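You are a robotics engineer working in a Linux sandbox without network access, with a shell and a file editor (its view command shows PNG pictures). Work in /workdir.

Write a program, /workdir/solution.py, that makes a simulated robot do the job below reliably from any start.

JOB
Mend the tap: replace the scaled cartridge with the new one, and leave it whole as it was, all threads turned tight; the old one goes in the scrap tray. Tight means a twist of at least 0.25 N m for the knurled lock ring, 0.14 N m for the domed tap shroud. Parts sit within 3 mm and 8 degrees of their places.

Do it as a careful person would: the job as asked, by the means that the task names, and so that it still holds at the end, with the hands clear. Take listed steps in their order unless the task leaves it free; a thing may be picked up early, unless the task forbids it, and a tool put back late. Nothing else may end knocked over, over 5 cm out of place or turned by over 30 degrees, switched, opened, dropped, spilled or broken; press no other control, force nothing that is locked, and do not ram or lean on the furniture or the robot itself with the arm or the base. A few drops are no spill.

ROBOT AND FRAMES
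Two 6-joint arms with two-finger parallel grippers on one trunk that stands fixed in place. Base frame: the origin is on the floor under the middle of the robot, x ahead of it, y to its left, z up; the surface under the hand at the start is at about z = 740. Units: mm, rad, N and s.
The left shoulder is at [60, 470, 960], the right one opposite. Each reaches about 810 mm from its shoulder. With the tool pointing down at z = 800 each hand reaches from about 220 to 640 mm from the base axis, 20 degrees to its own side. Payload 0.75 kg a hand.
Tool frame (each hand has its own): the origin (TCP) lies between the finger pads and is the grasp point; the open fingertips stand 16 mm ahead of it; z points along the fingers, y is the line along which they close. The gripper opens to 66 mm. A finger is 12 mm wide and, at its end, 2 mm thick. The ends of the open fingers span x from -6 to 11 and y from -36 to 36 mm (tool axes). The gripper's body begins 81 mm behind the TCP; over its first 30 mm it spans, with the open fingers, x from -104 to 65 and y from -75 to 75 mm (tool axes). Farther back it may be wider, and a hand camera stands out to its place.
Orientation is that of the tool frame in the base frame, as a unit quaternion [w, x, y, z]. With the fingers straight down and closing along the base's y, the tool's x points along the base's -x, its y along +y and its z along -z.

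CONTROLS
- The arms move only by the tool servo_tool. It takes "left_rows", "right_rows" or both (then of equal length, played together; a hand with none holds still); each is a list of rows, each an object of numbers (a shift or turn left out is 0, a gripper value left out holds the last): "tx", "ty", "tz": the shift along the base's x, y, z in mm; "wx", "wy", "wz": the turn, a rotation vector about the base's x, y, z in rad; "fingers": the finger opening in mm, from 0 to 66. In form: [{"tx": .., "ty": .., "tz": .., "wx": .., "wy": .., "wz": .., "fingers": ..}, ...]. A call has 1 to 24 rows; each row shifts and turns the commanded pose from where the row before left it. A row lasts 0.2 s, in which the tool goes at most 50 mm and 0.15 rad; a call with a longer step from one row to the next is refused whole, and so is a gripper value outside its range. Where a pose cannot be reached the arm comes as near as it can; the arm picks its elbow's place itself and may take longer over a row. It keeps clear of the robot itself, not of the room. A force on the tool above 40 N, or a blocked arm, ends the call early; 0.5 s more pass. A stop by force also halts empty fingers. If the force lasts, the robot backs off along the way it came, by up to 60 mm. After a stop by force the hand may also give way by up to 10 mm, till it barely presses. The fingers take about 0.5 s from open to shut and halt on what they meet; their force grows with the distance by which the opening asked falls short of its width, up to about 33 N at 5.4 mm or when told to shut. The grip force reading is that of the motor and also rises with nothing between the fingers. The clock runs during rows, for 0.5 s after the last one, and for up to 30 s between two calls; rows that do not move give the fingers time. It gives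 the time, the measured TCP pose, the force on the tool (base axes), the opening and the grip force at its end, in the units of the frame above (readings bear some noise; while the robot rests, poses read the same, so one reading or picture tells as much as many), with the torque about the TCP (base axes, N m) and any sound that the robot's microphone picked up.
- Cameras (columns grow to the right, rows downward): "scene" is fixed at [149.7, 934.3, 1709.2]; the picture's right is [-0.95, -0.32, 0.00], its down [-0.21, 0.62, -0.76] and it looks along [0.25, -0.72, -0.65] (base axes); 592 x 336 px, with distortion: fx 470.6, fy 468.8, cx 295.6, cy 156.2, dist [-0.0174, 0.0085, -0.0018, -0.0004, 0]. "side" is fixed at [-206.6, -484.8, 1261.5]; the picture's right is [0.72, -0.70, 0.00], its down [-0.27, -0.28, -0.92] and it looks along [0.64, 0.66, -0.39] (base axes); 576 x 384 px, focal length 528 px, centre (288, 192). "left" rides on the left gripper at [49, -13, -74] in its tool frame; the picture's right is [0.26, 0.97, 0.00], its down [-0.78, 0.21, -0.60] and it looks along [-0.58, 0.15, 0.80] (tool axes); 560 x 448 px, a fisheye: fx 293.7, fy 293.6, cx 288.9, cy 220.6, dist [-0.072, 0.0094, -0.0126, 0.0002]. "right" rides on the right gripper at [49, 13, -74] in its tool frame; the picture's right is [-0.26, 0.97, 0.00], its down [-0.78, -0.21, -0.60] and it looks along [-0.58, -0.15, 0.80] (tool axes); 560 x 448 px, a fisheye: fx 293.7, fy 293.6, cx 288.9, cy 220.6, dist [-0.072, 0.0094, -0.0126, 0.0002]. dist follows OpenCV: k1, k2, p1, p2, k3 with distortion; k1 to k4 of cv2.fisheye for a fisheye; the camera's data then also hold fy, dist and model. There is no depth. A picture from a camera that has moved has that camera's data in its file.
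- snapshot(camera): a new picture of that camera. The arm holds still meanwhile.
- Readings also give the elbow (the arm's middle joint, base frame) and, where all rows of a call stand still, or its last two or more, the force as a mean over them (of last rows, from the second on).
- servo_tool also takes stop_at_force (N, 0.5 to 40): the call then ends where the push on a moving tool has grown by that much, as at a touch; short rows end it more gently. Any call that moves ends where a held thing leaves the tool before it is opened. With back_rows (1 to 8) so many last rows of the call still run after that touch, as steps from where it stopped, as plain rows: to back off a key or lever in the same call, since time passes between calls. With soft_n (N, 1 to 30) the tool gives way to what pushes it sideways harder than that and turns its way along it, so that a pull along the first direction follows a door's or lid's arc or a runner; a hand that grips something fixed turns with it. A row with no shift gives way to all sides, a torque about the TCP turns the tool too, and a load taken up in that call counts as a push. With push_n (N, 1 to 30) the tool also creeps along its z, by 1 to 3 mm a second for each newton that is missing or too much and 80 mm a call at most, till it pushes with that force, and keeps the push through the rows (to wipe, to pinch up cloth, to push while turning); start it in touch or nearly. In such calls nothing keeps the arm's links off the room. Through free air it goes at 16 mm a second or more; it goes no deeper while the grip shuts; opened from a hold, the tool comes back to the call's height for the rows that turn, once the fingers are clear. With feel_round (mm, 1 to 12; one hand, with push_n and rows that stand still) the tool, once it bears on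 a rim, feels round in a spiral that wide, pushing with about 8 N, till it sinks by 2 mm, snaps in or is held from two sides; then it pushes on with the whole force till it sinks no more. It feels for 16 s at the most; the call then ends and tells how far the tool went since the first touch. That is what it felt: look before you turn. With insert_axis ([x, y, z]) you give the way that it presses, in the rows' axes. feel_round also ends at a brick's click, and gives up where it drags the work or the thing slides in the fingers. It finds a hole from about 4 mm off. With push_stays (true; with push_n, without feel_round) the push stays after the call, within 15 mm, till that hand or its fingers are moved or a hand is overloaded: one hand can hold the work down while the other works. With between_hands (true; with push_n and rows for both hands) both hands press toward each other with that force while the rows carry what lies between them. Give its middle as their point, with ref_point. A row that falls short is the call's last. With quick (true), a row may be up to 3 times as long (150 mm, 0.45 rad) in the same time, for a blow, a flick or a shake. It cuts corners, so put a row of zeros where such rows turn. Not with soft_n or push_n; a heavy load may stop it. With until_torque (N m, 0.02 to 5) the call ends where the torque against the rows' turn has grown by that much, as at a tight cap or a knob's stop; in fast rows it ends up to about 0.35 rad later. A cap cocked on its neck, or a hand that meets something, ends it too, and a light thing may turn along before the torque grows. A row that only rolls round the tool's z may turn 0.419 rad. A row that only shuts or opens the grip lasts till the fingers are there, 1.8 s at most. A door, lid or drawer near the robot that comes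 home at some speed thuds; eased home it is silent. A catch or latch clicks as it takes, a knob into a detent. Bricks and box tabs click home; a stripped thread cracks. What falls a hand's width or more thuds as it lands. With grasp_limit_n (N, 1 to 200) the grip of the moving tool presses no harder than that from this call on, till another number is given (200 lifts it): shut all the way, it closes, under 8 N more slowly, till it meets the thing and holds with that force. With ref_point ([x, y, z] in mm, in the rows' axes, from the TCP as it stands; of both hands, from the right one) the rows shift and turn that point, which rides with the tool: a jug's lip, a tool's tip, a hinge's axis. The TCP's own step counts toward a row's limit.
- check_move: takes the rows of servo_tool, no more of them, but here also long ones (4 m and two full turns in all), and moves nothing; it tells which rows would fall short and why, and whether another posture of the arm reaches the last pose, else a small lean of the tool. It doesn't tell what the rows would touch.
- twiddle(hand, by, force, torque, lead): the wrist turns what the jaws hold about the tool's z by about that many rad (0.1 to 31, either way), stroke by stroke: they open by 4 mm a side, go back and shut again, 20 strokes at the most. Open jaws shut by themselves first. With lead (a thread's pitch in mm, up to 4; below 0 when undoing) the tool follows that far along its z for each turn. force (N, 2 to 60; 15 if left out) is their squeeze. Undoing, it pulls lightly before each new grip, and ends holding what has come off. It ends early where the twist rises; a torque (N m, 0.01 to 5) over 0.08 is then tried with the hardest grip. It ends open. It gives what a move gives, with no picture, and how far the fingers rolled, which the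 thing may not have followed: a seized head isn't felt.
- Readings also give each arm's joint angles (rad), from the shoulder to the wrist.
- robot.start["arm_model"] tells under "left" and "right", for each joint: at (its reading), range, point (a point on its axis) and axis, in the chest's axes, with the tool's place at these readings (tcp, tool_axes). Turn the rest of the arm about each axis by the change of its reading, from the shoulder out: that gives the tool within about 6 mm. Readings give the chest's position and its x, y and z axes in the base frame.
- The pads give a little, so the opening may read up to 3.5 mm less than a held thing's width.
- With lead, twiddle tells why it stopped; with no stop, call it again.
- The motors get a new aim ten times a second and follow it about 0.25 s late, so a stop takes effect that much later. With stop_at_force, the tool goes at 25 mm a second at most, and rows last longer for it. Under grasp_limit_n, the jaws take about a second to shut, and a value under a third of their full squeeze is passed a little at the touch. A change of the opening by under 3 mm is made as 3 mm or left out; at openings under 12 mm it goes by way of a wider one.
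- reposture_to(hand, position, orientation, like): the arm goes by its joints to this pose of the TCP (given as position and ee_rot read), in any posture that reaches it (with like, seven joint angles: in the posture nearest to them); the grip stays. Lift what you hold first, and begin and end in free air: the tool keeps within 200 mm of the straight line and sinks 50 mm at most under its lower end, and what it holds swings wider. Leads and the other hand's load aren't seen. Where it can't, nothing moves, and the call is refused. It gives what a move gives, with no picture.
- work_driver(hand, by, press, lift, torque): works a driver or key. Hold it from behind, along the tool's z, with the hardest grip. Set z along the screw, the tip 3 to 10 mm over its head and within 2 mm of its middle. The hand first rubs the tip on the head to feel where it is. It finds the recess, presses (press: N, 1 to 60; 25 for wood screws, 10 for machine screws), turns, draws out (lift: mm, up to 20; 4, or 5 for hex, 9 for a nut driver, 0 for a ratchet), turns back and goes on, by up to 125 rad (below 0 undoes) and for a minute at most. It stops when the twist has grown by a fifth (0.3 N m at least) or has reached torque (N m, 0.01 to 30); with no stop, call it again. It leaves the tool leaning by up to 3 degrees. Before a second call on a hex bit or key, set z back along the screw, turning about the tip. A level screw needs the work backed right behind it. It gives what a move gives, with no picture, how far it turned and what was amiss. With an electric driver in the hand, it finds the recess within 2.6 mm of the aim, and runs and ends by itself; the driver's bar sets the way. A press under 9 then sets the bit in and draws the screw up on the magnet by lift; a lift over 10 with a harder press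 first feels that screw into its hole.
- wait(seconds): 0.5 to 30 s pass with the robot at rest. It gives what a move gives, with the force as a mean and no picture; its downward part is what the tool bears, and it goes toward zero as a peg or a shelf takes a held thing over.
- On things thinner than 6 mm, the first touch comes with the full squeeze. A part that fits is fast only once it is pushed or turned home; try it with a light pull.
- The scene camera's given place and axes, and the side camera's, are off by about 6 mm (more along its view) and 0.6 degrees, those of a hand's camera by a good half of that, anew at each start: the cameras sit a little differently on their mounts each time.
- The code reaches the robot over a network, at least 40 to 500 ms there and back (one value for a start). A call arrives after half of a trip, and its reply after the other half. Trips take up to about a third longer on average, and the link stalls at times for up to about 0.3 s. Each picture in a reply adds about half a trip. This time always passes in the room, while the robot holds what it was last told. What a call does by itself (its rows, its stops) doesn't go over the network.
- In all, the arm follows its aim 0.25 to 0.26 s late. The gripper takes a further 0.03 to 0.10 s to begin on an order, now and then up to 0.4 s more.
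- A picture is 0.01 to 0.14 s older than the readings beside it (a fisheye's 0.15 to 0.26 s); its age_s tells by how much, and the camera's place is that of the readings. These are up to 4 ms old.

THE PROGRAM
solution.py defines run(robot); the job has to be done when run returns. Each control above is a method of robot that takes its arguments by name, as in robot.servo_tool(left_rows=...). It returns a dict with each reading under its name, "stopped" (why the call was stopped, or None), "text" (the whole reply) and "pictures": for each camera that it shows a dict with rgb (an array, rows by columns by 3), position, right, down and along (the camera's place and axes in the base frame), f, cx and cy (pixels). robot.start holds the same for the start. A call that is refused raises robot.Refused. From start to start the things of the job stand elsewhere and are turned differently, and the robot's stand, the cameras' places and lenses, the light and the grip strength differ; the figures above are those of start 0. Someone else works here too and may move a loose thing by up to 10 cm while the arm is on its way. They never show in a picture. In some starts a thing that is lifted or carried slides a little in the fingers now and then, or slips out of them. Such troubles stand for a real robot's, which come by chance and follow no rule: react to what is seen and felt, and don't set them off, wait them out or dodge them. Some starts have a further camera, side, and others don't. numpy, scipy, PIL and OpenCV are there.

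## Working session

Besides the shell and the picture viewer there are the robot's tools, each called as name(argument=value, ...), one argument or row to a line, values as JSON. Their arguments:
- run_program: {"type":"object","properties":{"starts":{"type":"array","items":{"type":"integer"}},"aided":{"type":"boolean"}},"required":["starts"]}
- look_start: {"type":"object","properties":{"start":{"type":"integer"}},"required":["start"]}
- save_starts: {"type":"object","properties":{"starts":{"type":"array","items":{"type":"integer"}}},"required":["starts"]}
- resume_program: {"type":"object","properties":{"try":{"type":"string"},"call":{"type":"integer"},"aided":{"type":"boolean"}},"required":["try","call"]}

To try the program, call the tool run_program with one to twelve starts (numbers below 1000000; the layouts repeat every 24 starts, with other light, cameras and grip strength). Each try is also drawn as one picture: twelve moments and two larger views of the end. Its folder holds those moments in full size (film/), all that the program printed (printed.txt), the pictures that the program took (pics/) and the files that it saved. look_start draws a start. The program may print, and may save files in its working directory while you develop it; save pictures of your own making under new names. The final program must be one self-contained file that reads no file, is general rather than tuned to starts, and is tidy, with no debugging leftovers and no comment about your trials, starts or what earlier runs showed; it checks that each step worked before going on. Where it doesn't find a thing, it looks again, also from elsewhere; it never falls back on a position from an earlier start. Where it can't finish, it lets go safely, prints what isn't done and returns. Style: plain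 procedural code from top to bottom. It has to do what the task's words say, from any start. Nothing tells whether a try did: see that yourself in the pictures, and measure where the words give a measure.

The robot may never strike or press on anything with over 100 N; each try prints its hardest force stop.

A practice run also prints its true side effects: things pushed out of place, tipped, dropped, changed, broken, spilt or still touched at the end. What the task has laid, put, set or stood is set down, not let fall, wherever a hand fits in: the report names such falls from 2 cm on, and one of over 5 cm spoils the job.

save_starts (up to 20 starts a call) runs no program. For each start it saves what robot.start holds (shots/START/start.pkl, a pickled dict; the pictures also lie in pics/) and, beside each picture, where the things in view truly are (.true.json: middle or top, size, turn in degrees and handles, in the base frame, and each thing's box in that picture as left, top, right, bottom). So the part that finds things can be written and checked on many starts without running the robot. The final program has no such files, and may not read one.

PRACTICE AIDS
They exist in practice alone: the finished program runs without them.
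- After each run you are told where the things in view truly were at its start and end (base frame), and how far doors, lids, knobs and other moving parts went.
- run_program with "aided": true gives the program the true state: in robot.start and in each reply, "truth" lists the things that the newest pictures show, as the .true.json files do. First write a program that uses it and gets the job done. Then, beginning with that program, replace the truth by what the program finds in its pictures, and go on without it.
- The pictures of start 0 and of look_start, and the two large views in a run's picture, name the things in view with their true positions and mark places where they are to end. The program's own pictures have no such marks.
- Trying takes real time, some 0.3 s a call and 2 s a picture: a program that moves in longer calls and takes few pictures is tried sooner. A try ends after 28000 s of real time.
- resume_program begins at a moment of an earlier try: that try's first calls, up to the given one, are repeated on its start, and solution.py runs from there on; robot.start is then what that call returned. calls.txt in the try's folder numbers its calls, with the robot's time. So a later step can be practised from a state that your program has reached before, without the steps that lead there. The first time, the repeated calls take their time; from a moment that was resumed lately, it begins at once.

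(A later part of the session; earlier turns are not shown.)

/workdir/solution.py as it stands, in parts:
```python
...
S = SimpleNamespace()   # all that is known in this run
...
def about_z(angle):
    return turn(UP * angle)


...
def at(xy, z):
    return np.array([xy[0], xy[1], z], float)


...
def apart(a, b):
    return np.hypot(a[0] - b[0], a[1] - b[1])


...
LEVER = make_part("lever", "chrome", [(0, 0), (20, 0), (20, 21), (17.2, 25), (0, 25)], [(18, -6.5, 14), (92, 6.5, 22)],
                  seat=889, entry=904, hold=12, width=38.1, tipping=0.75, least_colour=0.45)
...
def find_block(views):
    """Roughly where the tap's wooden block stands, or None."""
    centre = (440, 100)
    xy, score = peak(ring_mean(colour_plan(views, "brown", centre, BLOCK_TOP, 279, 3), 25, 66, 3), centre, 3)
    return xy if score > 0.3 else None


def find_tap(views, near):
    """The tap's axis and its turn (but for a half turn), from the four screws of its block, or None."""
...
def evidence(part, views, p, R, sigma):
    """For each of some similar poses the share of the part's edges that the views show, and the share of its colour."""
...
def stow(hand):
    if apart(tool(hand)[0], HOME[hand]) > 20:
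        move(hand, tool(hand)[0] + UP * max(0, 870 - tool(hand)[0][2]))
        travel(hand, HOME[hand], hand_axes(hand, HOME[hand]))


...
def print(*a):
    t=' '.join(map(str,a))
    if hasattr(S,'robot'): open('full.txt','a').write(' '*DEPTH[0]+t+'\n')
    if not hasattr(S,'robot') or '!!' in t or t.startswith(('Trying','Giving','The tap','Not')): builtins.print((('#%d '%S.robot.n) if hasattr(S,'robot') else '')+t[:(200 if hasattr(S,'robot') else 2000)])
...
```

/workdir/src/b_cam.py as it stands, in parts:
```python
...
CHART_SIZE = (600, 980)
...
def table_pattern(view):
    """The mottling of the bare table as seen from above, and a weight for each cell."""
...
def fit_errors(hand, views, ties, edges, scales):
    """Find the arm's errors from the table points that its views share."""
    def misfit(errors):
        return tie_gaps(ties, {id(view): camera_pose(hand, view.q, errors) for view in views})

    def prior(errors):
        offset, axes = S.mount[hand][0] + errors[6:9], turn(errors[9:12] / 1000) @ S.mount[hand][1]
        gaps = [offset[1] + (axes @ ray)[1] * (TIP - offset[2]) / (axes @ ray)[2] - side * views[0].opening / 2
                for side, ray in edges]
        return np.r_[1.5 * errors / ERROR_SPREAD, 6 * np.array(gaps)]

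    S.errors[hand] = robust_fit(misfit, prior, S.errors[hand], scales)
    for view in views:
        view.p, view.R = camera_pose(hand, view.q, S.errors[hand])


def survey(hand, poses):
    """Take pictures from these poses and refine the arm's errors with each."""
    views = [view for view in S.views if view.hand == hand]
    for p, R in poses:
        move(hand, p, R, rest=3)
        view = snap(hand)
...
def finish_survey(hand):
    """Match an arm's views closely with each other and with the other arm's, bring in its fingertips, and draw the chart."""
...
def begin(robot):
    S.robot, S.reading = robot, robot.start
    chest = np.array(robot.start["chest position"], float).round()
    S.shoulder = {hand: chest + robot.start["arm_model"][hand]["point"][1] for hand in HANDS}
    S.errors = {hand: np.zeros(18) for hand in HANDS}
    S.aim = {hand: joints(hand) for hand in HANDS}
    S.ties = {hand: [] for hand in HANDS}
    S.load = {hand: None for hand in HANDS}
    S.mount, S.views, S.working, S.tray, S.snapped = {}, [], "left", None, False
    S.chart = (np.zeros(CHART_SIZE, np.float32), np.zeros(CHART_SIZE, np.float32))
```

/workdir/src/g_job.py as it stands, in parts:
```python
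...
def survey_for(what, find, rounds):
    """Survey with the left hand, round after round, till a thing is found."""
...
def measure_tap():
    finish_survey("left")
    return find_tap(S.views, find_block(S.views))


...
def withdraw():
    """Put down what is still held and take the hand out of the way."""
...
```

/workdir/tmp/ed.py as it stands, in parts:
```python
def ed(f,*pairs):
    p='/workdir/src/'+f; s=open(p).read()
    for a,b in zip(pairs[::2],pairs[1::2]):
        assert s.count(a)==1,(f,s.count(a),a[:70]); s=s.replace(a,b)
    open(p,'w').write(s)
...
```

```bash
cd /workdir && cat src/d_room.py src/e_find.py src/f_handle.py
```

```text
# ---------------------------------------------------------------- room to move
SPOUT = 0.87          # the spout's bearing in the tap's frame
HOME = {"left": at((330, 400), 1040), "right": at((300, -300), 1040)}


def obstacles(without=None):
    """Upright posts that stand for the things round the arms: x, y, radius and top."""
    posts = [(*S.axis, 28, 858)] + [(150, y, 55, 835) for y in range(-600, 601, 40)]
    posts += [(*S.axis + d * heading(S.yaw + SPOUT)[:2], 14, min(864, 814 + 0.36 * d)) for d in range(40, 200, 15)]
    posts += [(*S.axis + about_z(S.yaw)[:2, :2] @ [x, y], 12, BLOCK_TOP) for x in np.linspace(-44, 44, 7) for y in np.linspace(-54, 54, 8)]
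    if S.tray:
        rim = [(x, y) for x in range(-60, 61, 10) for y in range(-50, 51, 10) if abs(x) == 60 or abs(y) == 50]
        posts += [(*S.tray[0] + about_z(S.tray[1])[:2, :2] @ point, 7, TRAY_RIM) for point in rim]
    for part in PARTS:
        if part is not without and part.place not in ("hand", "lost"):
            posts += [(x, y, 3, z) for x, y, z in part.p + part.hull @ part.R.T]
    return np.array(posts)


def finger_tips(opening):
    return np.array([(PAD_X + x, y * opening / 2, TIP) for x in (-6, 6) for y in (-1, 1)])


def hand_points(opening):
    """Points on the fingers, the gripper's body, its camera and the wrist, in the tool's frame."""
    fingers = [(PAD_X + x * (6 + 0.2 * back), side * (opening / 2 + y * (3 + 0.42 * back)), TIP - back)
               for back in range(0, 100, 12) for side in (-1, 1) for x in (-1, 1) for y in (0, 1)]
    body = [(x, y, -81) for x in (-104, -70, -35, 0, 35, 65) for y in (-75, -37, 0, 37, 75)]
    camera = [(x, y, -60) for x in (40, 65) for y in (-25, 0, 25)]
    wrist = [circle(55, z, np.arange(8) * np.pi / 4) for z in (-130, -170, -210)]
    return np.vstack([fingers, body, camera, *wrist])


def room(points, posts):
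    """The least distance from any of these points to the posts."""
    sideways = np.hypot(points[:, :1] - posts[:, 0], points[:, 1:2] - posts[:, 1]) - posts[:, 2]
    above = points[:, 2:] - posts[:, 3]
    return np.where((sideways > 0) & (above > 0), np.hypot(sideways, above), np.maximum(sideways, above)).min()


def awkwardness(hand, p, R, points, posts):
    """What speaks against a pose at which the hand has these points; infinite if there is no room or no reach."""
    cost = strain(hand, p, R)
    if np.isfinite(cost):
        placed = p + points @ R.T
        space = min(room(placed, posts), 3 * (placed[points[:, 2] < -50, 2].min() - TABLE - 6))
        cost += 0.1 * max(0, 20 - space) + strain(hand, *within_reach(hand, p + UP * 110, R)) if space > 1.5 else np.inf
    return cost


def free_spot(hands, near, radius, without):
    """The place on the bare table, within easy reach of these hands, that lies nearest to a point and has this much room."""
    bare = cv2.morphologyEx((S.chart[1] > 0).astype(np.uint8), cv2.MORPH_CLOSE, np.ones((15, 15)))
    margin = cv2.distanceTransform(np.pad(bare, 1), cv2.DIST_L2, 5)[1:-1, 1:-1]
    posts = obstacles(without)
    tall = posts[posts[:, 3] > 820]
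    spots = [xy for xy in np.argwhere(margin[::10, ::10] > 35) * 10 + CHART_ORIGIN
             if 270 < apart(xy, S.shoulder[hands[0]]) < 570 and apart(xy, S.shoulder[hands[-1]]) < 640]
    for share in (1.0, 0.8, 0.6):
        for xy in sorted(spots, key=lambda xy: apart(xy, near)):
            if room(at(xy, TABLE)[None], posts) > share * radius and room(at(xy, TABLE)[None], tall) > share * 105:
                return at(xy, TABLE)
    raise Trouble("there is no free place on the table")


def parking_spot(part):
    return free_spot(["left"], *(((450, 560), 120) if part is LEVER else ((380, 300), 75)), part)


def staging_spot(part):
    """A free place that both hands reach."""
    return free_spot(HANDS, (350, 0), 100 if part is LEVER else 60, part)


def clear_height(hand, p, R, posts):
    """The least height of the TCP at which the hand and its load pass well over all that is or may be near this pose."""
    points, part = hand_points(width_of(hand)) @ R.T, S.load[hand]
    if part is not None:
        points = np.vstack([points, (part.held[0] + part.hull @ part.held[1].T) @ R.T - UP * 12])
    near = np.hypot(p[0] + points[:, :1] - posts[:, 0], p[1] + points[:, 1:2] - posts[:, 1]) < posts[:, 2] + 25
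    return (np.maximum((near * posts[:, 3]).max(1), TABLE + NEW.height) - points[:, 2]).max() + 13


def travel(hand, p, R):
    """Go to a pose: straight up, across as high as the things on the way call for, and straight down."""
    posts, poses = obstacles(), [tool(hand), *way(hand, p, R, 28)]
    heights = np.array([max(here[2], clear_height(hand, here, axes, posts)) for here, axes in poses])
    for first, last in combinations(range(len(poses)), 2):
        heights[first:last + 1] = np.maximum(heights[first:last + 1], np.linspace(heights[first], heights[last], last + 1 - first))
    if heights[0] > poses[0][0][2] + 2:
        move(hand, at(poses[0][0], heights[0]), step=25)
    trace(hand, [(at(here, z), axes) for (here, axes), z in zip(poses[1:], heights[1:])])
    if heights[-1] > p[2] + 2:
        move(hand, p, R, step=25)


def stow(hand):
    if apart(tool(hand)[0], HOME[hand]) > 20:
        move(hand, tool(hand)[0] + UP * max(0, 870 - tool(hand)[0][2]))
        travel(hand, HOME[hand], hand_axes(hand, HOME[hand]))


def use(hand):
    """Let one hand work, while the other waits out of its way."""
    if hand != S.working:
        stow(S.working)
        S.working = hand


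# ---------------------------------------------------------------- keeping track of the parts
LOOKOUTS = {"left": [(400, 120, 0.3), (430, 130, 2.4), (420, 250, -1.2), (400, 450, 0.0), (450, 500, 1.6), (450, 450, -2.6)],
            "right": [(400, -100, -0.3), (430, -150, -2.4), (400, -350, 0.0), (430, -350, 2.4)]}


def convincing(part, fit):
    return fit.edges > 0.28 and fit.colour > part.least_colour


def spin_spread(part):
    return 0.05 if len(part.boxes) else 1e-4


def locate(part, views, reach=12):
    """Measure anew where a resting part is. Tells whether it is still about there."""
    spread = [1.5, 1.5, 1e-3, 1e-4, 1e-4, spin_spread(part)] if tilt_of(part.R) < 0.01 else [1.5, 1.5, 0.7, 0.03, 0.03, 0.05]
    fit = best_fit(part, views, [(part.p + grid(reach, reach, 0), part.R)], spread)
    if convincing(part, fit):
        part.p, part.R = fit.p, fit.R
    return convincing(part, fit)


def inspect(target, distance):
    """Pictures of a point from three sides, by the hand that gets there better."""
    hand = min(HANDS, key=lambda hand: max(580, apart(target, S.shoulder[hand])))
    target = target + heading(outward(hand, target)) * max(0, 260 - apart(target, S.shoulder[hand]))
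    use(hand)
    set_fingers(hand, OPEN)
    posts, views = obstacles(), []
    for roll in (-2.1, 0.0, 2.1) if SIDE[hand] * joints(hand)[5] >= 0 else (2.1, 0.0, -2.1):
        p, R = within_reach(hand, target + UP * distance, hand_axes(hand, target, roll), UP * distance)
        p[2] = max(p[2], clear_height(hand, p, R, posts))
        if np.isfinite(strain(hand, *within_reach(hand, p, R))):
            travel(hand, p, R)
            views.append(look(hand))
    return views


def fit_spin(part, views, fit):
    """Find how a cartridge is turned: its square stem tells it finely, its lug which quarter it is."""
    guesses = [([fit.p], fit.R @ about_z(spin)) for spin in np.arange(0, np.pi / 2, 0.1)]
    fit = best_fit(part, views, guesses, [0.7, 0.7, 0.7, 0.02, 0.02, 0.06], fit.R, keep=2)
    quarters = [fit.R @ about_z(k * np.pi / 2) for k in range(4)]
    fit.R = max(quarters, key=lambda R: evidence(part, views, fit.p, R, 1)[0, 0])
    return fit


def found_near(part, xy, reach=24):
    """Look closely whether a part rests near a point, and note how."""
    views = inspect(at(xy, TABLE + 15), 95)
    if not views:
        return False
    fit = fit_resting(part, views, xy, reach + 25 * (part is LEVER))
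    if part in (OLD, NEW):
        fit = fit_spin(part, views, fit)
    if not convincing(part, fit):
        return False
    if part in (WASHER, LIMIT) and fit.R[2, 2] < 0:
        fit.p, fit.R = fit.p + fit.R[:, 2] * part.height, fit.R @ turn([np.pi, 0, 0])
    floor = floor_under(fit.p)
    if tilt_of(fit.R) < 0.08 and abs(fit.p[2] - floor) < 3:
        fit.p, fit.R = at(middle_of(part, fit.p, fit.R), floor), about_z(bearing(fit.R[:, 0]))
    part.p, part.R, part.place = fit.p, fit.R, "table"
    return True


def found_on_tap(part):
    """Look closely whether a part is on the tap, straight or caught askew, and note how."""
    views, facing = inspect(at(S.axis, part.entry + part.height), 45), about_z(S.yaw + np.pi)
    heights = at(S.axis, part.seat) + np.outer(np.arange(0, 908 - part.seat, 1.5), UP)
    spins = np.arange(-np.pi, np.pi, 0.1) if part is LEVER else np.arange(-0.8, 0.8, 0.1) if part in (OLD, NEW) else [0]
    straight = best_fit(part, views, [(heights, about_z(spin) @ facing) for spin in spins],
                        [0.7, 0.7, 1.2, 0.012, 0.012, spin_spread(part)], keep=2)
    places = (heights[:, None] + grid(4, 4, 0, 4)).reshape(-1, 3)
    guesses = [(places, turn(heading(way) * tilt) @ straight.R) for tilt in (0.2, 0.4) for way in np.arange(0, 6.2, np.pi / 4)]
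    askew = best_fit(part, views, guesses, [1, 1, 1.5, 0.05, 0.05, spin_spread(part)])
    fit = askew if askew.edges > straight.edges + 0.05 else straight
    if convincing(part, fit):
        part.p, part.R, part.place = fit.p, fit.R, "tap"
    return convincing(part, fit)


def sightings(part, views, last):
    """The places at which pictures from above show a patch of a part's colour, the likeliest first."""
    centre, half, grain = np.array([450, 100]), 700, 4
    shares = [colour_plan(views, part.colour, centre, TABLE + z, half, grain) for z in (6, 22, 40)]
    score = np.max([ring_mean(share ** 2, 0, 20, grain) - ring_mean(share, 50, 70, grain) for share in shares], 0)
    cells = np.argwhere((score > 0.04) & (score == cv2.dilate(score, np.ones((13, 13)))))
    posts, found = obstacles(part), []
    for cell in cells:
        xy = cell * grain + centre - half
        if xy[0] > 200 and min(apart(xy, S.shoulder[hand]) for hand in HANDS) < 740:
            known = room(at(xy, TABLE)[None], posts) < 8 or floor_under(xy) > TABLE
            found.append((score[tuple(cell)] * (0.15 if known else 1) * np.exp(-apart(xy, last) / 500), xy))
    return [xy for _, xy in sorted(found, key=lambda sighting: -sighting[0])]


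def search(part):
    """Find a part that is not where it was: on the tap, near its last place, or anywhere on the table."""
    last, part.place, views, tried = middle_of(part, part.p, part.R), "lost", [], []
    if found_on_tap(part) if apart(last, S.axis) < 50 else last[2] < 830 and found_near(part, last):
        return
    for hand in HANDS:
        use(hand)
        set_fingers(hand, OPEN)
        move(hand, at(tool(hand)[0], max(880, tool(hand)[0][2])))
        for x, y, roll in LOOKOUTS[hand]:
            travel(hand, at((x, y), 1020), hand_axes(hand, (x, y), roll))
            views.append(look(hand))
        for xy in [xy for xy in sightings(part, views, last) if all(apart(xy, other) > 15 for other in tried)][:4]:
            tried.append(xy)
            if found_near(part, xy):
                return
    if not found_on_tap(part):
        raise Trouble("the %s cannot be found" % part.name)


# ---------------------------------------------------------------- handling parts
LEANS = (0.0, 0.2, -0.2, 0.35, -0.35, 0.5, -0.5, 0.6, -0.6, 0.7, -0.7, 0.8, 0.9)


def holds(part):
    """Where a resting part can be gripped: a point and the line along which the fingers close, in its frame, and the opening."""
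    if part is not LEVER:
        level = bearing(part.R[2]) + np.pi / 2
        return [(UP * part.hold, heading(level + angle), part.width) for angle in np.arange(0, 6.2, np.pi / 16)]
    angles = [np.pi / 2] if tilt_of(part.R) < 1.0 else [0.87, -0.87]
    ways = [(UP * part.hold, heading(angle), part.width) for angle in angles] + [(np.array([45, 0, 18]), UP, 7.0)]
    return [(point, side * line, width) for point, line, width in ways for side in (-1, 1)]


def opening_for(width):
    return min(OPEN, width + 22)


def grip_pose(part, point, R):
    """Where the TCP has to be to grip a part at this point of it, without the fingertips reaching below the part."""
    p = part.p + part.R @ point - R @ [0 if part.pitch else PAD_X - 1, 0, TIP - 8]
    lowest = part.p[2] + (part.hull @ part.R[2]).min()
    return p + UP * max(0, lowest + 0.7 - p[2] - (finger_tips(OPEN) @ R[2]).min())


def grip_axes(part, line, lean):
    y = part.R @ line
    z = turn(-y * lean) @ unit(y * y[2] - UP)
    return np.array([np.cross(y, z), y, z]).T


def grips(hand, part, lean):
    """The ways in which a hand can grip a resting part at this lean, the best first."""
    posts, found = obstacles(part), []
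    for point, line, width in holds(part):
        R = grip_axes(part, line, lean)
        p = grip_pose(part, point, R)
        if abs(R[2, 1]) < 0.5:
            cost = awkwardness(hand, p, R, hand_points(opening_for(width)), posts) + abs(lean) + 5 * abs(R[2, 1])
            found.append(SimpleNamespace(cost=cost, hand=hand, point=point, line=line, width=width, lean=lean,
                                         held=((part.p - p) @ R, R.T @ part.R)))
    return sorted((grip for grip in found if np.isfinite(grip.cost)), key=lambda grip: grip.cost)


def best_placing(hand, part, held, width, goal):
    """The best pose of a hand from which to leave what it holds at a goal: upright if that can be done, else lying."""
    offset, axes = held
    hull, posts = offset + part.hull @ axes.T, obstacles(part)
    points, middle = np.vstack([hand_points(opening_for(width)), hull]), middle_of(part, offset, axes)
    swing, best = unit(np.cross(UP, axes[:, 2])), SimpleNamespace(cost=np.inf)
    for lying, tipping in ((0, part.tipping), (1, 0.25)):
        angle = np.arccos(np.clip(-axes[2, 2], -1, 1)) - lying * np.pi / 2
        for tilt in np.arange(0, tipping + 0.01, 0.05):
            lean = angle - np.sign(angle) * tilt
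            level = DOWN @ turn(swing * lean)
            depth = -min((hull @ level[2]).min(), (finger_tips(opening_for(width)) @ level[2]).min() - 0.5)
            base = 8 * lying + 4 * tilt + abs(lean)
            if abs(lean) > 0.92 or base > best.cost or lying and depth + middle @ level[2] > part.radius + 10:
                continue
            for roll in np.arange(-2.8, 2.9, 0.2):
                R = about_z(outward(hand, goal) + roll) @ level
                p = at(goal - R @ middle, goal[2] + depth)
                cost = base + lying * abs(R @ axes[:, 2] @ heading(outward(hand, goal)))
                cost += awkwardness(hand, p, R, points, posts) if cost < best.cost else 0
                if cost < best.cost:
                    best = SimpleNamespace(cost=cost, p=p, R=R)
    return best


def close_on(hand, part, width):
    """Grip a part and note how it lies in the hand."""
    part.gripped = set_fingers(hand, 0, grasp_limit_n=part.squeeze)
    if abs(part.gripped - width) > 2.5:
        let_go(hand, width)
        raise Trouble("the fingers did not close on the %s" % part.name)
    p, R = tool(hand)
    part.held = ((part.p - p) @ R, R.T @ part.R)


def let_go(hand, width):
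    relax(hand)
    set_fingers(hand, opening_for(width))
    S.load[hand] = None


def in_hand(hand):
    """Check that a hand still has its load, and note where that is. A cartridge that slides is caught by its stem."""
    part, width = S.load[hand], width_of(hand)
    if part in (OLD, NEW) and 7 < width < 15 < part.gripped:
        part.held, part.gripped = (part.held[0] - part.held[1][:, 2] * 21, part.held[1]), width
    if abs(width - part.gripped) > 3:
        raise Trouble("the %s has slipped" % part.name)
    p, R = tool(hand)
    part.p, part.R = p + R @ part.held[0], R @ part.held[1]
    return part.p


def made_out(part, fit):
    return fit.edges > 0.25


def see_load(hand):
    """Measure how the load lies in the hand. A slide is believed only if it explains the picture clearly better."""
    part, view = S.load[hand], look(hand)
    middle, (p, R) = middle_of(part, in_hand(hand), part.R), tool(hand)
    loose = [1.5, 0.6, 1.5, 0.015, 0.06, spin_spread(part)]
    pitched = [turn(R[:, 1] * pitch) @ part.R for pitch in np.arange(-0.6, 0.61, 0.15)]
    guesses = [(middle - axes[:, 2] * part.height / 2 + grid(8, 0, 14) @ R.T, axes) for axes in pitched]
    fit = refine(part, [view], part.p, part.R, [0.8, 0.6, 0.5, 0.01, 0.02, spin_spread(part)], R)
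    for slid in refine(part, [view], part.p, part.R, loose, R), best_fit(part, [view], guesses, loose, R, keep=5):
        fit = slid if slid.edges > fit.edges + 0.025 else fit
    if made_out(part, fit):
        part.held = ((fit.p - p) @ R, R.T @ fit.R)
        in_hand(hand)


def clear_of(part, p, R):
    """The place back along the tool's z at which the fingertips are clear of a part."""
    return p + R[:, 2] * (((part.p + part.hull @ part.R.T - p) @ R[:, 2]).min() - TIP - 18)


def pick_up(part, grip):
    hand = grip.hand
    use(hand)
    R = grip_axes(part, grip.line, grip.lean)
    travel(hand, clear_of(part, grip_pose(part, grip.point, R), R), R)
    set_fingers(hand, opening_for(grip.width))
    if not locate(part, [look(hand)]):
        raise Trouble("the %s is not where it was" % part.name)
    R = grip_axes(part, grip.line, grip.lean)
    p = grip_pose(part, grip.point, R)
    above = clear_of(part, p, R) + R[:, 2] * 8
    move(hand, above, R)
    trim(hand, above, R, across=1.5, along=3, angle=0.03)
    move(hand, p - R[:, 2] * 3, R, step=8)
    trim(hand, p, R)
    close_on(hand, part, grip.width)
    part.place, S.load[hand] = "hand", part


def placing_of(hand, goal):
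    part = S.load[hand]
    placing = best_placing(hand, part, part.held, part.gripped, goal)
    if not np.isfinite(placing.cost):
        raise Trouble("the %s cannot be put down there" % part.name)
    return placing


def set_down(hand, goal):
    """Lower the load till it rests at a goal, let go, and see how it has come to rest."""
    part = S.load[hand]
    placing = placing_of(hand, goal)
    travel(hand, placing.p + UP * 25, placing.R)
    see_load(hand)
    placing = placing_of(hand, goal)
    p, R = placing.p, placing.R
    if np.linalg.norm(turn_vector(R @ tool(hand)[1].T)) > 0.3:
        travel(hand, p + UP * 25, R)
    move(hand, p + UP * 10, R, step=8)
    trim(hand, p + UP * 8, R, across=2, along=2, angle=0.03)
    for push in (1, 3, 5, 7):
        before = in_hand(hand)[2]
        move(hand, p - UP * push, R, step=3, rest=2, free=False)
        if before - in_hand(hand)[2] < 0.4 or tool(hand)[0][2] < p[2] + 0.6:
            break
    if tool(hand)[0][2] > p[2] + 6:
        raise Trouble("something is in the way of the %s" % part.name)
    let_go(hand, part.gripped)
    part.place = "table"
    move(hand, clear_of(part, p, R), R, step=12)
    stands = tilt_of(part.R) < 0.08
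    if stands:
        part.p, part.R = at(part.p, goal[2]), about_z(bearing(part.R[:, 0]))
    if not (stands and locate(part, [look(hand)])):
        search(part)


def ferry(part, goals):
    """Carry a resting part to the first of these goals that a hand can bring it to, turning it as far upright as it can."""
    plans = []
    for hand, lean in product(HANDS, LEANS):
        for grip, (rank, goal) in product(grips(hand, part, lean)[:2], enumerate(goals)):
            if grip.cost + 4 * rank < min([np.inf, *(plan[0] for plan in plans)]) and apart(goal, S.shoulder[hand]) < 740:
                plans.append((grip.cost + 4 * rank + best_placing(hand, part, grip.held, grip.width, goal).cost, grip, goal))
    cost, grip, goal = min(plans, key=lambda plan: plan[0], default=(np.inf, None, None))
    if not np.isfinite(cost):
        raise Trouble("no hand can take hold of the %s" % part.name)
    pick_up(part, grip)
    set_down(grip.hand, goal)
```

```bash
cd /workdir && cat src/g_job.py src/dev.py; cat build.sh
```

```text
# ---------------------------------------------------------------- work at the tap, all with the left hand
STROKE = 2.4          # the wrist rolls this far to either side when it turns a thread
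TIGHT = {LOCK.name: 0.38, SHROUD.name: 0.26}     # N m beyond the wrist's own friction


def roll_left():
    """How far the left hand is rolled out of the plane of its arm."""
    return joints("left")[5]


def pose_for(part, z, axes):
    """The pose of the tool at which the held part is on the tap's axis, at this height and with these axes."""
    R = axes @ part.held[1].T
    return at(S.axis, z) - R @ part.held[0], R


def reach_onto_tap(part, R):
    """Bring the open fingers round a part that is on the tap."""
    use("left")
    part.p, part.R = at(S.axis, part.p[2]), about_z(bearing(part.R[:, 0]))
    p = grip_pose(part, UP * part.hold, R)
    above = at(p, max(935, clear_of(part, p, R)[2]))
    travel("left", above, R)
    set_fingers("left", opening_for(part.width))
    trim("left", above, R, across=1.5, along=3, angle=0.03)
    move("left", p + UP * 2, R, step=12)


def grip_on_tap(part, R):
    trim("left", grip_pose(part, UP * part.hold, R), R)
    close_on("left", part, part.width)


def unscrew(part):
    """Turn a part anticlockwise, stroke by stroke and under a light pull, till it follows the pull."""
    R = hand_axes("left", S.axis, -STROKE)
    reach_onto_tap(part, R)
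    for _ in range(8):
        grip_on_tap(part, R)
        p = tool("left")[0]
        move("left", p + UP * 7, step=4, rest=2, free=False)
        spin("left", 2 * STROKE, rest=2)
        if tool("left")[0][2] > p[2] + 2.5:
            move("left", p + UP * 16, step=4, rest=2, free=False)
            if tool("left")[0][2] > p[2] + 10:
                return
        let_go("left", part.width)
        part.p[2] = min(part.p[2] + 0.76 * part.pitch, max(part.p[2], part.seat + 3 * part.pitch))
        spin("left", -2 * STROKE)
    raise Trouble("the %s does not come unscrewed" % part.name)


def draw_off(part):
    """Draw the gripped part straight up off the tap, pulling harder step by step."""
    axes = about_z(bearing((tool("left")[1] @ part.held[1])[:, 0]))
    for lift in (12, 20, 28, 36):
        z = in_hand("left")[2]
        move("left", *pose_for(part, min(z + lift, max(z, part.entry) + lift), axes), step=4, rest=2, free=False)
        if in_hand("left")[2] > part.entry + 3:
            move("left", *pose_for(part, max(part.clear, part.p[2]), axes), step=12)
            return
    let_go("left", part.gripped)
    raise Trouble("the %s does not come off" % part.name)


def spots_for(part):
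    """Where a part waits its turn. The old cartridge waits where the right hand can take it on to the tray."""
    return [staging_spot(part)] if part is OLD else [parking_spot(part), staging_spot(part)]


def take_off(part):
    if part.place != "tap":
        return
    if tilt_of(part.R) > 0.12 or apart(part.p, S.axis) > 3:
        return ferry(part, spots_for(part))
    if part.pitch:
        unscrew(part)
    else:
        R = about_z(wrap(bearing(part.R[:, 0]), np.pi) if part is LEVER else S.yaw) @ DOWN
        reach_onto_tap(part, R)
        grip_on_tap(part, R)
    part.place, S.load["left"] = "hand", part
    draw_off(part)
    set_down("left", spots_for(part)[0])


def scrap(part):
    """Bring a part into the tray, which is looked for anew before and after each move."""
    take_off(part)
    for _ in range(4):
        see_tray()
        if lies_on(middle_of(part, part.p, part.R), *S.tray, TRAY_HALF - 12):
            return
        ferry(part, [at(S.tray[0], TRAY_FLOOR), staging_spot(part)])
    raise Trouble("the %s is not in the tray" % part.name)


def see_tray():
    use("right")
    set_fingers("right", OPEN)
    views = []
    for x, y, roll in [(380, -130, -0.4), (400, -250, 0.5), (430, 0, -1.5), *LOOKOUTS["right"]]:
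        travel("right", at((x, y), 1000), hand_axes("right", (x, y), roll))
        views.append(look("right"))
        found = find_tray(views)
        if found and len(views) > 1:
            S.tray = found
            return
    raise Trouble("the scrap tray cannot be found")


def fitting_axes(part, held):
    """The axes that a held part is to have on the tap."""
    if part in (NEW, LEVER):
        return about_z(S.yaw + np.pi)
    return about_z(bearing((hand_axes("left", S.axis, 0.7) @ held[1])[:, 0]))


def fetch(part):
    """Take a part straight from above, in a way that suits the tap. If need be, first stand it upright within reach."""
    for _ in range(5):
        if tilt_of(part.R) < 0.08 and grips("left", part, 0.0):
            if part is NEW and not found_near(part, part.p, 9):
                raise Trouble("the %s is not where it was" % part.name)
            choices = []
            for grip in grips("left", part, 0.0):
                R = fitting_axes(part, grip.held) @ grip.held[1].T
                choices.append((grip.cost + 2 * strain("left", at(S.axis, 880), R), grip))
            cost, grip = min(choices, key=lambda choice: choice[0], default=(np.inf, None))
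            if np.isfinite(cost):
                return pick_up(part, grip)
        ferry(part, spots_for(part))
    raise Trouble("the %s cannot be stood upright" % part.name)


def line_up(part, nudge):
    """Hold a part just over where it starts to fit, as it is seen to lie in the hand. Gives the pose for its seat."""
    for z, across in ((part.clear - 4, 1.5), (part.entry + 5, 0.6)):
        p, R = pose_for(part, z, fitting_axes(part, part.held))
        move("left", p, R, step=8)
        trim("left", p, R, part.held[0], across=across, along=2)
        see_load("left")
        if part.held[1][2, 2] > -np.cos(0.2):
            raise Trouble("the %s has turned in the fingers" % part.name)
    p, R = pose_for(part, part.seat, fitting_axes(part, part.held))
    p = p + at(nudge, 0)
    trim("left", p + UP * (part.entry + 5 - part.seat), R, part.held[0], along=2)
    return p, R


def sink(part, p, R):
    """Lower a lined-up part onto the tap with a light push. Tells whether it went down as far as it should."""
    move("left", p + UP * (part.entry - 10 - part.seat), R, step=3, rest=2, free=False)
    if in_hand("left")[2] > part.entry - 3:
        return False
    resting = 3 * part.pitch
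    for push, wiggle in ((3, 0), (9, 0), (15, 0), (15, 0.07), (15, -0.07), (21, 0), (27, 0))[:7 if part is NEW else 2]:
        move("left", p + UP * (resting - push), about_z(wiggle) @ R, step=4, rest=2, free=False)
        if in_hand("left")[2] < part.seat + resting + 0.7 and push > 3:
            break
    return part.p[2] < part.seat + resting + (6 if part is LEVER else 3)


def lower_onto_tap(part):
    travel("left", *pose_for(part, part.clear, fitting_axes(part, part.held)))
    for nudge in ((0, 0), (0, 0), (1.2, 0), (-1.2, 0), (0, 1.2), (0, -1.2)):
        if sink(part, *line_up(part, nudge)):
            let_go("left", part.gripped)
            part.p, part.R, part.place = at(S.axis, part.seat + 3 * part.pitch), fitting_axes(part, part.held), "tap"
            return
        draw_off(part)
    raise Trouble("the %s does not go onto the tap" % part.name)


def screw_on(part):
    """Turn a part clockwise, stroke by stroke and at first under a light push, till it is tight."""
    R = hand_axes("left", S.axis, STROKE)
    turned, idle = 0.0, []
    for _ in range(8):
        spin("left", STROKE - roll_left())
        grip_on_tap(part, R)
        if turned < 7:
            move("left", tool("left")[0] - UP * 5, step=3, free=False)
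        start = roll_left()
        while roll_left() > 0.3 - STROKE:
            if not spin("left", -min(1.3, roll_left() + STROKE), step=0.06, rest=2, until_torque=0.15):
                idle.append(S.reading["left_moment"][2])
                continue
            friction = np.clip(np.median(idle) if idle else 0.15, 0.05, 0.25)
            for _ in range(12):
                if S.reading["left_moment"][2] - friction > TIGHT[part.name]:
                    return let_go("left", part.width)
                spin("left", -0.03 * part.pitch, step=0.02, rest=2)
        turned += start - roll_left()
        let_go("left", part.width)
        part.p[2] = max(part.seat, part.p[2] - part.pitch * (start - roll_left()) / (2 * np.pi))
    raise Trouble("the %s does not come tight" % part.name)


def press_home(part, force):
    """Press on the top of a part with the shut fingertips, till it snaps in or bears about this force.

    The arm gives about a mm for each N.
    """
    R = about_z(S.yaw) @ DOWN
    p = at(S.axis, part.seat + part.height + TIP) - R @ [PAD_X, 0, 0]
    travel("left", p + UP * 30, R)
    set_fingers("left", 0, grasp_limit_n=15)
    trim("left", p + UP * 15, R, np.array([PAD_X, 0, TIP]))
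    for depth in range(0, force + 1, 6):
        if S.snapped or move("left", p - UP * depth, R, step=3, rest=2, free=False):
            break
    relax("left")
    move("left", p + UP * 30, R, step=12)


def sits(part, slack=2.2):
    """Whether a part was last seen straight on the tap, the right way round and no more than this above its seat."""
    turned = abs(wrap(bearing(part.R[:, 0]) - S.yaw - np.pi)) if part in (NEW, LEVER) else 0
    return (part.place == "tap" and part.p[2] < part.seat + slack and apart(part.p, S.axis) < 2.2
            and tilt_of(part.R) < 0.1 and turned < 0.12)


def put_on(part):
    if not sits(part, {NEW.name: 9, LEVER.name: 6}.get(part.name, 2.2 + 3 * part.pitch)):
        take_off(part)
        fetch(part)
        S.snapped = False
        lower_onto_tap(part)
    elif part.pitch:
        reach_onto_tap(part, hand_axes("left", S.axis, STROKE))
    if part.pitch:
        screw_on(part)
    move("left", clear_of(part, *tool("left")), step=15)
    if part in (NEW, LEVER):
        press_home(part, 42 if part is LEVER else 30)
    if not found_on_tap(part):
        raise Trouble("the %s is not on the tap" % part.name)
    if not sits(part) or part is LEVER and not S.snapped:
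        take_off(part)
        raise Trouble("the %s did not sit right" % part.name)


# ---------------------------------------------------------------- the job
def survey_poses(hand, rows):
    side = -SIDE[hand]
    return [(np.array([x, side * y, z], float), hand_axes(hand, (x, side * y), side * roll, lean)) for x, y, z, roll, lean in rows]


def survey_for(what, find, rounds):
    """Survey with the left hand, round after round, till a thing is found."""
    for rows in rounds:
        survey("left", survey_poses("left", rows))
        found = find()
        if found is not None:
            return found
    raise Trouble("%s cannot be found" % what)


def measure_tap():
    finish_survey("left")
    return find_tap(S.views, find_block(S.views))


def get_bearings():
    """Measure both arms, and find the tap, the tray and the new cartridge."""
    for hand in HANDS:
        set_fingers(hand, OPEN)
    move("right", HOME["right"], hand_axes("right", HOME["right"]))
    block = survey_for("the tap", lambda: find_block(S.views), [
        [(380, 260, 1050, 0.3, 0), (380, 170, 1050, 0.3, 0), (400, 70, 1030, 0.1, 0.1), (430, 140, 1000, -0.7, 0)],
        [(420, 220, 1020, -1.5, 0), (450, 300, 1020, -0.8, 0), (400, 120, 1020, 1.2, 0)]])
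    S.axis, yaw = survey_for("the tap's axis", measure_tap, [
        [(*block, 965, roll, 0) for roll in (-0.5, 0.7, 2.0)]
        + [(420, 330, 960, 1.0, 0), (370, 400, 880, 0, 0), (400, 440, 880, -1.2, 0.25)],
        [(400, 400, 990, 0, 0)] + [(*block, 990, roll, 0) for roll in (-2.2, -1.2, 0.1, 1.4)]])
    S.yaw = max((yaw, yaw + np.pi), key=lambda yaw: evidence(LEVER, S.views, at(S.axis, LEVER.seat), about_z(yaw + np.pi), 2)[0, 0])
    move("left", HOME["left"], hand_axes("left", HOME["left"]))
    survey("right", survey_poses("right", [(360, 170, 1040, 0.3, 0), (380, 70, 1030, 0.1, 0.1), (430, 140, 1000, -0.7, 0),
                                           (430, 120, 950, 0.8, 0), (440, 130, 950, 2.0, 0), (440, 110, 900, 0, 0.3),
                                           (360, 100, 880, -0.3, 0), (380, 300, 880, -1.2, 0.25)]))
    finish_survey("right")
    move("right", HOME["right"], hand_axes("right", HOME["right"]))
    for part in PARTS:
        part.p, part.R, part.place = at(S.axis, part.seat), about_z(S.yaw + np.pi), "lost" if part is NEW else "tap"
    S.tray = find_tray(S.views)
    if not S.tray:
        see_tray()
    NEW.p = at([*sightings(NEW, S.views, S.axis), S.axis][0], TABLE)
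    search(NEW)


def free_hand(hand):
    """Put down whatever a hand still holds, or else open it, and draw it back."""
    relax(hand)
    part, (p, R) = S.load[hand], tool(hand)
    at_tap = apart(p, S.axis) < 30 and p[2] < 975
    if part is not None and width_of(hand) > 3 and (not at_tap or abs(width_of(hand) - part.gripped) < 3):
        part.gripped = width_of(hand)
        if at_tap:
            draw_off(part)
        set_down(hand, spots_for(part)[0] if hand == "left" else staging_spot(part))
    else:
        if part is not None:
            part.p, part.place = p + R @ part.held[0], "lost"
        let_go(hand, width_of(hand) if part is None else part.gripped)
        move(hand, p - R[:, 2] * np.clip(1000 - p[2], 0, 70), R, step=12, free=False)


def persist(step, part):
    """Do a step; after a mishap free the hand, find the part again, and go on from how things then stand."""
    trouble = None
    for _ in range(7):
        try:
            if trouble:
                free_hand(S.working)
                search(part)
            return step(part)
        except Trouble as new:
            trouble = new
            print("Trying again: %s." % trouble)
    raise trouble


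def withdraw():
    """Put down what is still held and take the hand out of the way."""
    for step in (free_hand, stow):
        try:
            step(S.working)
        except Trouble as trouble:
            print("While withdrawing: %s." % trouble)


def run(robot):
    steps = [(take_off, part) for part in [*STACK[::-1], OLD]] + [(scrap, OLD)] + [(put_on, part) for part in [NEW, *STACK]]
    begin(robot)
    try:
        get_bearings()
    except Trouble as trouble:
        print("Nothing is done: %s." % trouble)
        return
    try:
        while steps:
            persist(*steps[0])
            steps.pop(0)
        stow(S.working)
        print("The tap is mended.")
    except Trouble as trouble:
        print("Giving up: %s." % trouble)
        withdraw()
    for step, part in steps:
        print("Not done: %s the %s." % (step.__name__.replace("_", " "), part.name))




# ---- development helpers
import pickle, os, time, sys, builtins, traceback
np.set_printoptions(suppress=True,precision=2,linewidth=200)
LOG=[]; VIEWS=[]; DEPTH=[0]
def print(*a):
    t=' '.join(map(str,a))
    if hasattr(S,'robot'): open('full.txt','a').write(' '*DEPTH[0]+t+'\n')
    if not hasattr(S,'robot') or '!!' in t or t.startswith(('Trying','Giving','The tap','Not')): builtins.print((('#%d '%S.robot.n) if hasattr(S,'robot') else '')+t[:(200 if hasattr(S,'robot') else 2000)])
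class Rec:
    def __init__(s,robot,n0=0):
        s.r=robot; s.start=robot.start; s.Refused=robot.Refused; s.n=n0; s.truth={t['name']:t for t in robot.start.get('truth',[]) or [] if 'centre' in t}; s.fresh=set()
    def __getattr__(s,n):
        def f(**k):
            r=getattr(s.r,n)(**k); s.n+=1
            LOG.append((s.n,n,k,{a:b for a,b in r.items() if a!='pictures'}))
            x=extra(r)
            if x and ('heard' in x or 'stop' in x or 'left the' in x or 'out of reach' in x) and 'until_torque' not in k: print('   ~#%d'%s.n,x[:160])
            if r.get('truth'): s.fresh=set()
            for t in r.get('truth',[]) or []:
                if 'centre' in t: s.truth[t['name']]=t; s.fresh.add(t['name'])
            return r
        return f
def slim(v):
    d=dict(vars(v)); d.pop('rgb',None); d.pop('bare',None); d.pop('maps',None); d['picture']=dict(d['picture']); return d
def fat(d):
    v=make_view(d['picture'],d['p'],d['R']); vars(v).update(d); return v
_look=look
def look(hand):
    v=_look(hand); f=sys._getframe(1); v.tag=f.f_code.co_name; names=[]
    while f: 
        if 'part' in f.f_locals and hasattr(f.f_locals['part'],'name'): names.append(f.f_locals['part'].name)
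        f=f.f_back
    v.part=names[0] if names else ''; v.tag+=' '+v.part; v.i=len(VIEWS)
    v.n=S.robot.n; v.tool=tool(hand); v.truth=dict(S.robot.truth); v.parts={p.name:(p.p.copy(),p.R.copy(),p.place,getattr(p,'held',None)) for p in PARTS if hasattr(p,'p')}; VIEWS.append(slim(v)); return v
def checkpoint(name):
    d={k:v for k,v in vars(S).items() if k not in('robot','views','ties','reading','parts')}
    d['load']={h:(p.name if p else None) for h,p in getattr(S,'load',{}).items()}; d['parts']=[{k:v for k,v in vars(p).items() if k in('p','R','place','held','gripped')} for p in PARTS]; d['truth']=dict(S.robot.truth)
    d.pop('chart')
    if not os.path.exists('base.pkl'): pickle.dump((S.chart,[slim(v) for v in S.views]),open('base.pkl','wb'))
    pickle.dump((S.robot.n,d),open('ck_%s.pkl'%name,'wb')); print('CK',name,S.robot.n)
def loadck(path):
    c=pickle.load(open(path,'rb')); vars(S).update(c[1]); S.ties={'left':[],'right':[]}
    S.chart,views=pickle.load(open(os.path.dirname(path)+'/base.pkl','rb'))
    for p,d in zip(PARTS,S.parts):
        for k in ('p','R','place','held','gripped'):
            if k in d: setattr(p,k,d[k])
    S.load={h:([p for p in PARTS if p.name==n][0] if n else None) for h,n in S.load.items()}
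    if not isinstance(S.tray,tuple): S.tray=(S.tray,S.tray_yaw)
    S.snapped=False
    S.views=[fat(v) for v in views]; return c[0]
def restore(robot,path):
    n=loadck(path); S.robot=Rec(robot,n); S.reading=robot.start; S.robot.truth=S.truth
    if 'left_position' not in S.reading: S.reading=S.robot.wait(seconds=0.5)
def dump():
    pickle.dump(LOG,open('log.pkl','wb')); pickle.dump(VIEWS,open('views.pkl','wb')); pickle.dump(FITS,open('fits.pkl','wb'))
def show(tag,h='left'):
    r=S.reading; p,R=tool(h)
    print('%s #%d'%(tag,S.robot.n),'p',p.round(1),'tilt',np.degrees(R[:2,2]).round(1),'yaw %.1f'%np.degrees(bearing(-R[:,0])),'F',r[h+'_ft_force'],'M',r[h+'_moment'],'w',r[h+'_grip_width'],r[h+'_gripper_force'],extra(r))
def extra(r):
    return ' | '.join(l for l in r.get('text','').split('\n') if not l.startswith(('time','left_','right_','chest','left joints','right joints','truth','stops so far')))[:300]
def truth_of(part):
    """true middle (in the calibrated frame), spin bearing, tilt (deg)"""
    t=[t for t in S.robot.truth.values() if part.name in t['name']]
    if not t or t[0]['name'] not in S.robot.fresh: return None
    t=t[0]; c=np.array(t['centre'],float); yaw=np.radians(t['yaw'])
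    if t['tilt']<10:
        if part in(OLD,NEW): c=c-1.5*heading(yaw-np.pi/2)
        if part is LEVER: c=c-36*heading(yaw-np.pi/2)
    ta=min([(470,135),(520,135),(470,85)],key=lambda a:apart(a,S.axis))
    return at(S.axis,0)+about_z(S.yaw)@(c-[*ta,0]),yaw-np.pi/2+S.yaw,t['tilt']
FITS=[]; LAST=[None]
_convincing=convincing; _made_out=made_out
def made_out(part,fit): return convincing(part,fit,_made_out)
def convincing(part,fit,test=None):
    ok=(test or _convincing)(part,fit); who=sys._getframe(2 if test else 1).f_code.co_name
    if hasattr(S,'robot') and LAST[0] is not fit:
        LAST[0]=fit; m=middle_of(part,fit.p,fit.R); t=truth_of(part); cmp=''
        if t: cmp='| true d %s tilt %s'%((t[0]-m).round(1),t[2])+(' dyaw %.0f'%np.degrees(wrap(t[1]-bearing(fit.R[:,0]))) if len(part.boxes) and t[2]<10 else '')
        print('fit',who,part.name,'v%d'%(len(VIEWS)-1),'OK' if ok else 'NO','e %.2f c %.2f'%(fit.edges,fit.colour),'mid',m.round(1),'tilt %.1f'%np.degrees(tilt_of(fit.R)),'moved',(m-middle_of(part,part.p,part.R)).round(1),cmp)
        FITS.append((who,part.name,len(VIEWS)-1,ok,fit.p.copy(),fit.R.copy(),fit.edges,fit.colour,t))
    return ok
def brief(x):
    if hasattr(x,'name'): return x.name
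    if hasattr(x,'lean'): return '%s lean %.2f cost %.1f'%(x.hand,x.lean,x.cost)
    if isinstance(x,np.ndarray): return str(x.round(0)) if x.size<4 else 'R'
    if isinstance(x,(list,tuple)): return '['+' '.join(map(brief,x))+']'
    return getattr(x,'__name__',str(x))
def traced(name):
    f=globals()[name]
    def g(*a,**k):
        if not hasattr(S,'robot'): return f(*a,**k)
        print('%s(%s) #%d'%(name,', '.join(map(brief,a)),S.robot.n)); DEPTH[0]+=1
        try:
            r=f(*a,**k)
            if name in('sink',): print('->',r,'z-seat %.1f'%(a[0].p[2]-a[0].seat))
            return r
        finally: DEPTH[0]-=1
    g.__name__=name; globals()[name]=g
for _n in 'take_off scrap put_on ferry pick_up set_down search found_near unscrew draw_off sink screw_on press_home free_hand'.split(): traced(_n)
_persist=persist; NSTEP=[0]
def persist(step,part):
    checkpoint('s%d'%NSTEP[0]); NSTEP[0]+=1; return _persist(step,part)
_run=run
def guarded(f):
    t=time.process_time()
    try: f()
    except Trouble as e: print('!! TROUBLE',e)
    except Exception:
        builtins.print(traceback.format_exc()[-900:])
    finally:
        print('cpu %.0f calls %d views %d'%(time.process_time()-t,S.robot.n,len(VIEWS))); dump()
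def run(robot): guarded(lambda:_run(Rec(robot)))
STEPS=[(take_off, part) for part in [*STACK[::-1], OLD]] + [(scrap, OLD)] + [(put_on, part) for part in [NEW, *STACK]]
def resume(robot,run,k,last=13):
    restore(robot,'/workdir/runs/%s/ck_s%d.pkl'%(run,k)); NSTEP[0]=k
    def f():
        for s in STEPS[k:last]: persist(*s)
        stow(S.working)
    guarded(f)
#!/bin/bash
# usage: build.sh experiment.py  (dev build);  build.sh final
cd /workdir/src; cat a_arm.py <(echo; echo) b_cam.py <(echo) bz_parts.py c_see.py c2_fit.py d_room.py e_find.py f_handle.py g_job.py > ../tmp/clean.py
cat ../tmp/clean.py dev.py <(echo) > ../tmp/sol.py
if [ "$1" = final ]; then cp ../tmp/clean.py ../solution.py; else cat ../tmp/sol.py ${1:+../$1} > ../solution.py; fi
```

```bash
cd /workdir/tmp && cat ed.py && cat > e2.py <<'EOF'
from ed import *
ed('b_cam.py', '''    for view in views:
        add_to_chart(view)


def add_to_chart(view):
    pattern, weight = table_pattern(view)
    total = S.chart[1] + weight
    S.chart = ((S.chart[0] * S.chart[1] + pattern * weight) / (total + 1e-9), total)
''', '''    patterns, weights = np.swapaxes([table_pattern(view) for view in S.views], 0, 1)
    S.chart = ((patterns * weights).sum(0) / (weights.sum(0) + 1e-9), weights.sum(0))
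''', '''    S.chart = (np.zeros(CHART_SIZE, np.float32), np.zeros(CHART_SIZE, np.float32))
''', '')
ed('e_find.py', '''    heights = at(S.axis, part.seat) + np.outer''', '''    if not views:
        return False
    heights = at(S.axis, part.seat) + np.outer''')
ed('g_job.py', '''def measure_tap():
    finish_survey("left")
    return find_tap(S.views, find_block(S.views))
''', '''def measure_tap(near):
    finish_survey("left")
    return find_tap(S.views, near)
''', '''survey_for("the tap's axis", measure_tap, [''', '''survey_for("the tap's axis", lambda: measure_tap(block), [''',
'''    S.yaw = max((yaw, yaw + np.pi), key=lambda yaw: evidence(LEVER, S.views, at(S.axis, LEVER.seat), about_z(yaw + np.pi), 2)[0, 0])
''', '''    close = [view for view in S.views if apart(view.p, S.axis) < 100]
    S.yaw = max((yaw, yaw + np.pi), key=lambda yaw: evidence(LEVER, close, at(S.axis, LEVER.seat), about_z(yaw + np.pi), 2)[0, 0])
''', '''        stow(S.working)
        print("The tap is mended.")
    except Trouble as trouble:
        print("Giving up: %s." % trouble)
        withdraw()
''', '''        print("The tap is mended.")
    except Trouble as trouble:
        print("Giving up: %s." % trouble)
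    withdraw()
''')
EOF
python3 e2.py && cd .. && ./build.sh && python3 -c "import ast;ast.parse(open('solution.py').read())"
```

```text
def ed(f,*pairs):
    p='/workdir/src/'+f; s=open(p).read()
    for a,b in zip(pairs[::2],pairs[1::2]):
        assert s.count(a)==1,(f,s.count(a),a[:70]); s=s.replace(a,b)
    open(p,'w').write(s)
def fn(f,name,new):
    import re
    p='/workdir/src/'+f; s=open(p).read()
    m=re.search(r'^def %s\(.*?(?=^\S|\Z)'%name,s[:],re.S|re.M)
    i=s.index('\ndef %s('%name)+1; m=re.search(r'^\S',s[s.index('\n',i)+1:],re.M); j=s.index('\n',i)+1+m.start() if m else len(s)
    open(p,'w').write(s[:i]+(new.strip('\n')+'\n\n\n' if new.strip() else '')+s[j:])
```

run_program(
  starts=[0,19,22,14],
  aided=true,
)

```text
start 0: the program ran to its end; ended at 1477 s after 860 calls; force stops 0; side effects: none; picture: runs/027_start0/film.png
truly, at the start (base frame, mm): new cartridge middle [296.0, 102.0, 779.0], turned 90.0 degrees; domed tap shroud middle [470.0, 135.0, 864.0], turned -90.0 degrees; tap lever middle [434.0, 135.0, 902.0], turned -90.0 degrees; scrap tray top [475.0, -140.0, 744.0], turned -90.0 degrees; scrap tray middle [475.0, -140.0, 751.0], turned -90.0 degrees
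truly, at the end (base frame, mm): new cartridge middle [469.0, 135.0, 865.0], turned -89.0 degrees; domed tap shroud middle [470.0, 135.0, 864.0], turned -80.0 degrees; tap lever middle [434.0, 135.0, 902.0], turned -90.0 degrees; scaled cartridge middle [474.0, -138.0, 783.0], turned -171.0 degrees; scrap tray top [475.0, -140.0, 744.0], turned -90.0 degrees; scrap tray middle [475.0, -140.0, 751.0], turned -90.0 degrees
#637 Trying again: the shroud is not where it was.
#854 The tap is mended.

start 19: the program ran to its end; ended at 1445 s after 777 calls; force stops 0; side effects: none; picture: runs/027_start19/film.png
truly, at the start (base frame, mm): new cartridge middle [593.0, -58.0, 779.0], turned 33.0 degrees; domed tap shroud middle [470.0, 135.0, 864.0], turned -90.0 degrees; tap lever middle [434.0, 135.0, 902.0], turned -90.0 degrees; scrap tray top [475.0, -140.0, 744.0], turned -90.0 degrees; scrap tray middle [475.0, -140.0, 751.0], turned -90.0 degrees
truly, at the end (base frame, mm): new cartridge middle [469.0, 135.0, 865.0], turned -89.0 degrees; domed tap shroud middle [470.0, 135.0, 864.0], turned 169.0 degrees; tap lever middle [434.0, 135.0, 902.0], turned -90.0 degrees; scaled cartridge middle [469.0, -142.0, 783.0], turned -167.0 degrees; scrap tray top [475.0, -140.0, 744.0], turned -90.0 degrees; scrap tray middle [475.0, -140.0, 751.0], turned -90.0 degrees
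#141 Trying again: the fingers did not close on the hot limit ring.
#771 The tap is mended.

start 22: the program ran to its end; ended at 1549 s after 837 calls; force stops 0; side effects: none; picture: runs/027_start22/film.png
truly, at the start (base frame, mm): new cartridge middle [366.0, 121.0, 779.0], turned 140.0 degrees; domed tap shroud middle [520.0, 135.0, 864.0], turned -90.0 degrees; tap lever middle [484.0, 135.0, 902.0], turned -90.0 degrees; scrap tray top [529.0, -31.0, 744.0], turned -70.0 degrees; scrap tray middle [529.0, -31.0, 751.0], turned -70.0 degrees
truly, at the end (base frame, mm): new cartridge middle [518.0, 135.0, 865.0], turned -91.0 degrees; domed tap shroud middle [520.0, 135.0, 864.0], turned 171.0 degrees; tap lever middle [484.0, 135.0, 902.0], turned -90.0 degrees; scaled cartridge middle [527.0, -31.0, 783.0], turned -155.0 degrees; scrap tray top [529.0, -31.0, 744.0], turned -70.0 degrees
#831 The tap is mended.

start 14: the program ran to its end; ended at 1494 s after 801 calls; force stops 0; side effects: none; picture: runs/027_start14/film.png
truly, at the start (base frame, mm): new cartridge middle [448.0, 38.0, 779.0], turned -10.0 degrees; domed tap shroud middle [520.0, 135.0, 864.0], turned -90.0 degrees; tap lever middle [484.0, 135.0, 902.0], turned -90.0 degrees; scrap tray top [525.0, -140.0, 744.0], turned -90.0 degrees; scrap tray middle [525.0, -140.0, 751.0], turned -90.0 degrees
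truly, at the end (base frame, mm): new cartridge middle [518.0, 135.0, 865.0], turned -89.0 degrees; domed tap shroud middle [520.0, 135.0, 864.0], turned -178.0 degrees; tap lever middle [484.0, 135.0, 902.0], turned -90.0 degrees; scaled cartridge middle [523.0, -140.0, 783.0], turned -174.0 degrees; scrap tray top [525.0, -140.0, 744.0], turned -90.0 degrees; scrap tray middle [525.0, -140.0, 751.0], turned -90.0 degrees
#795 The tap is mended.
```

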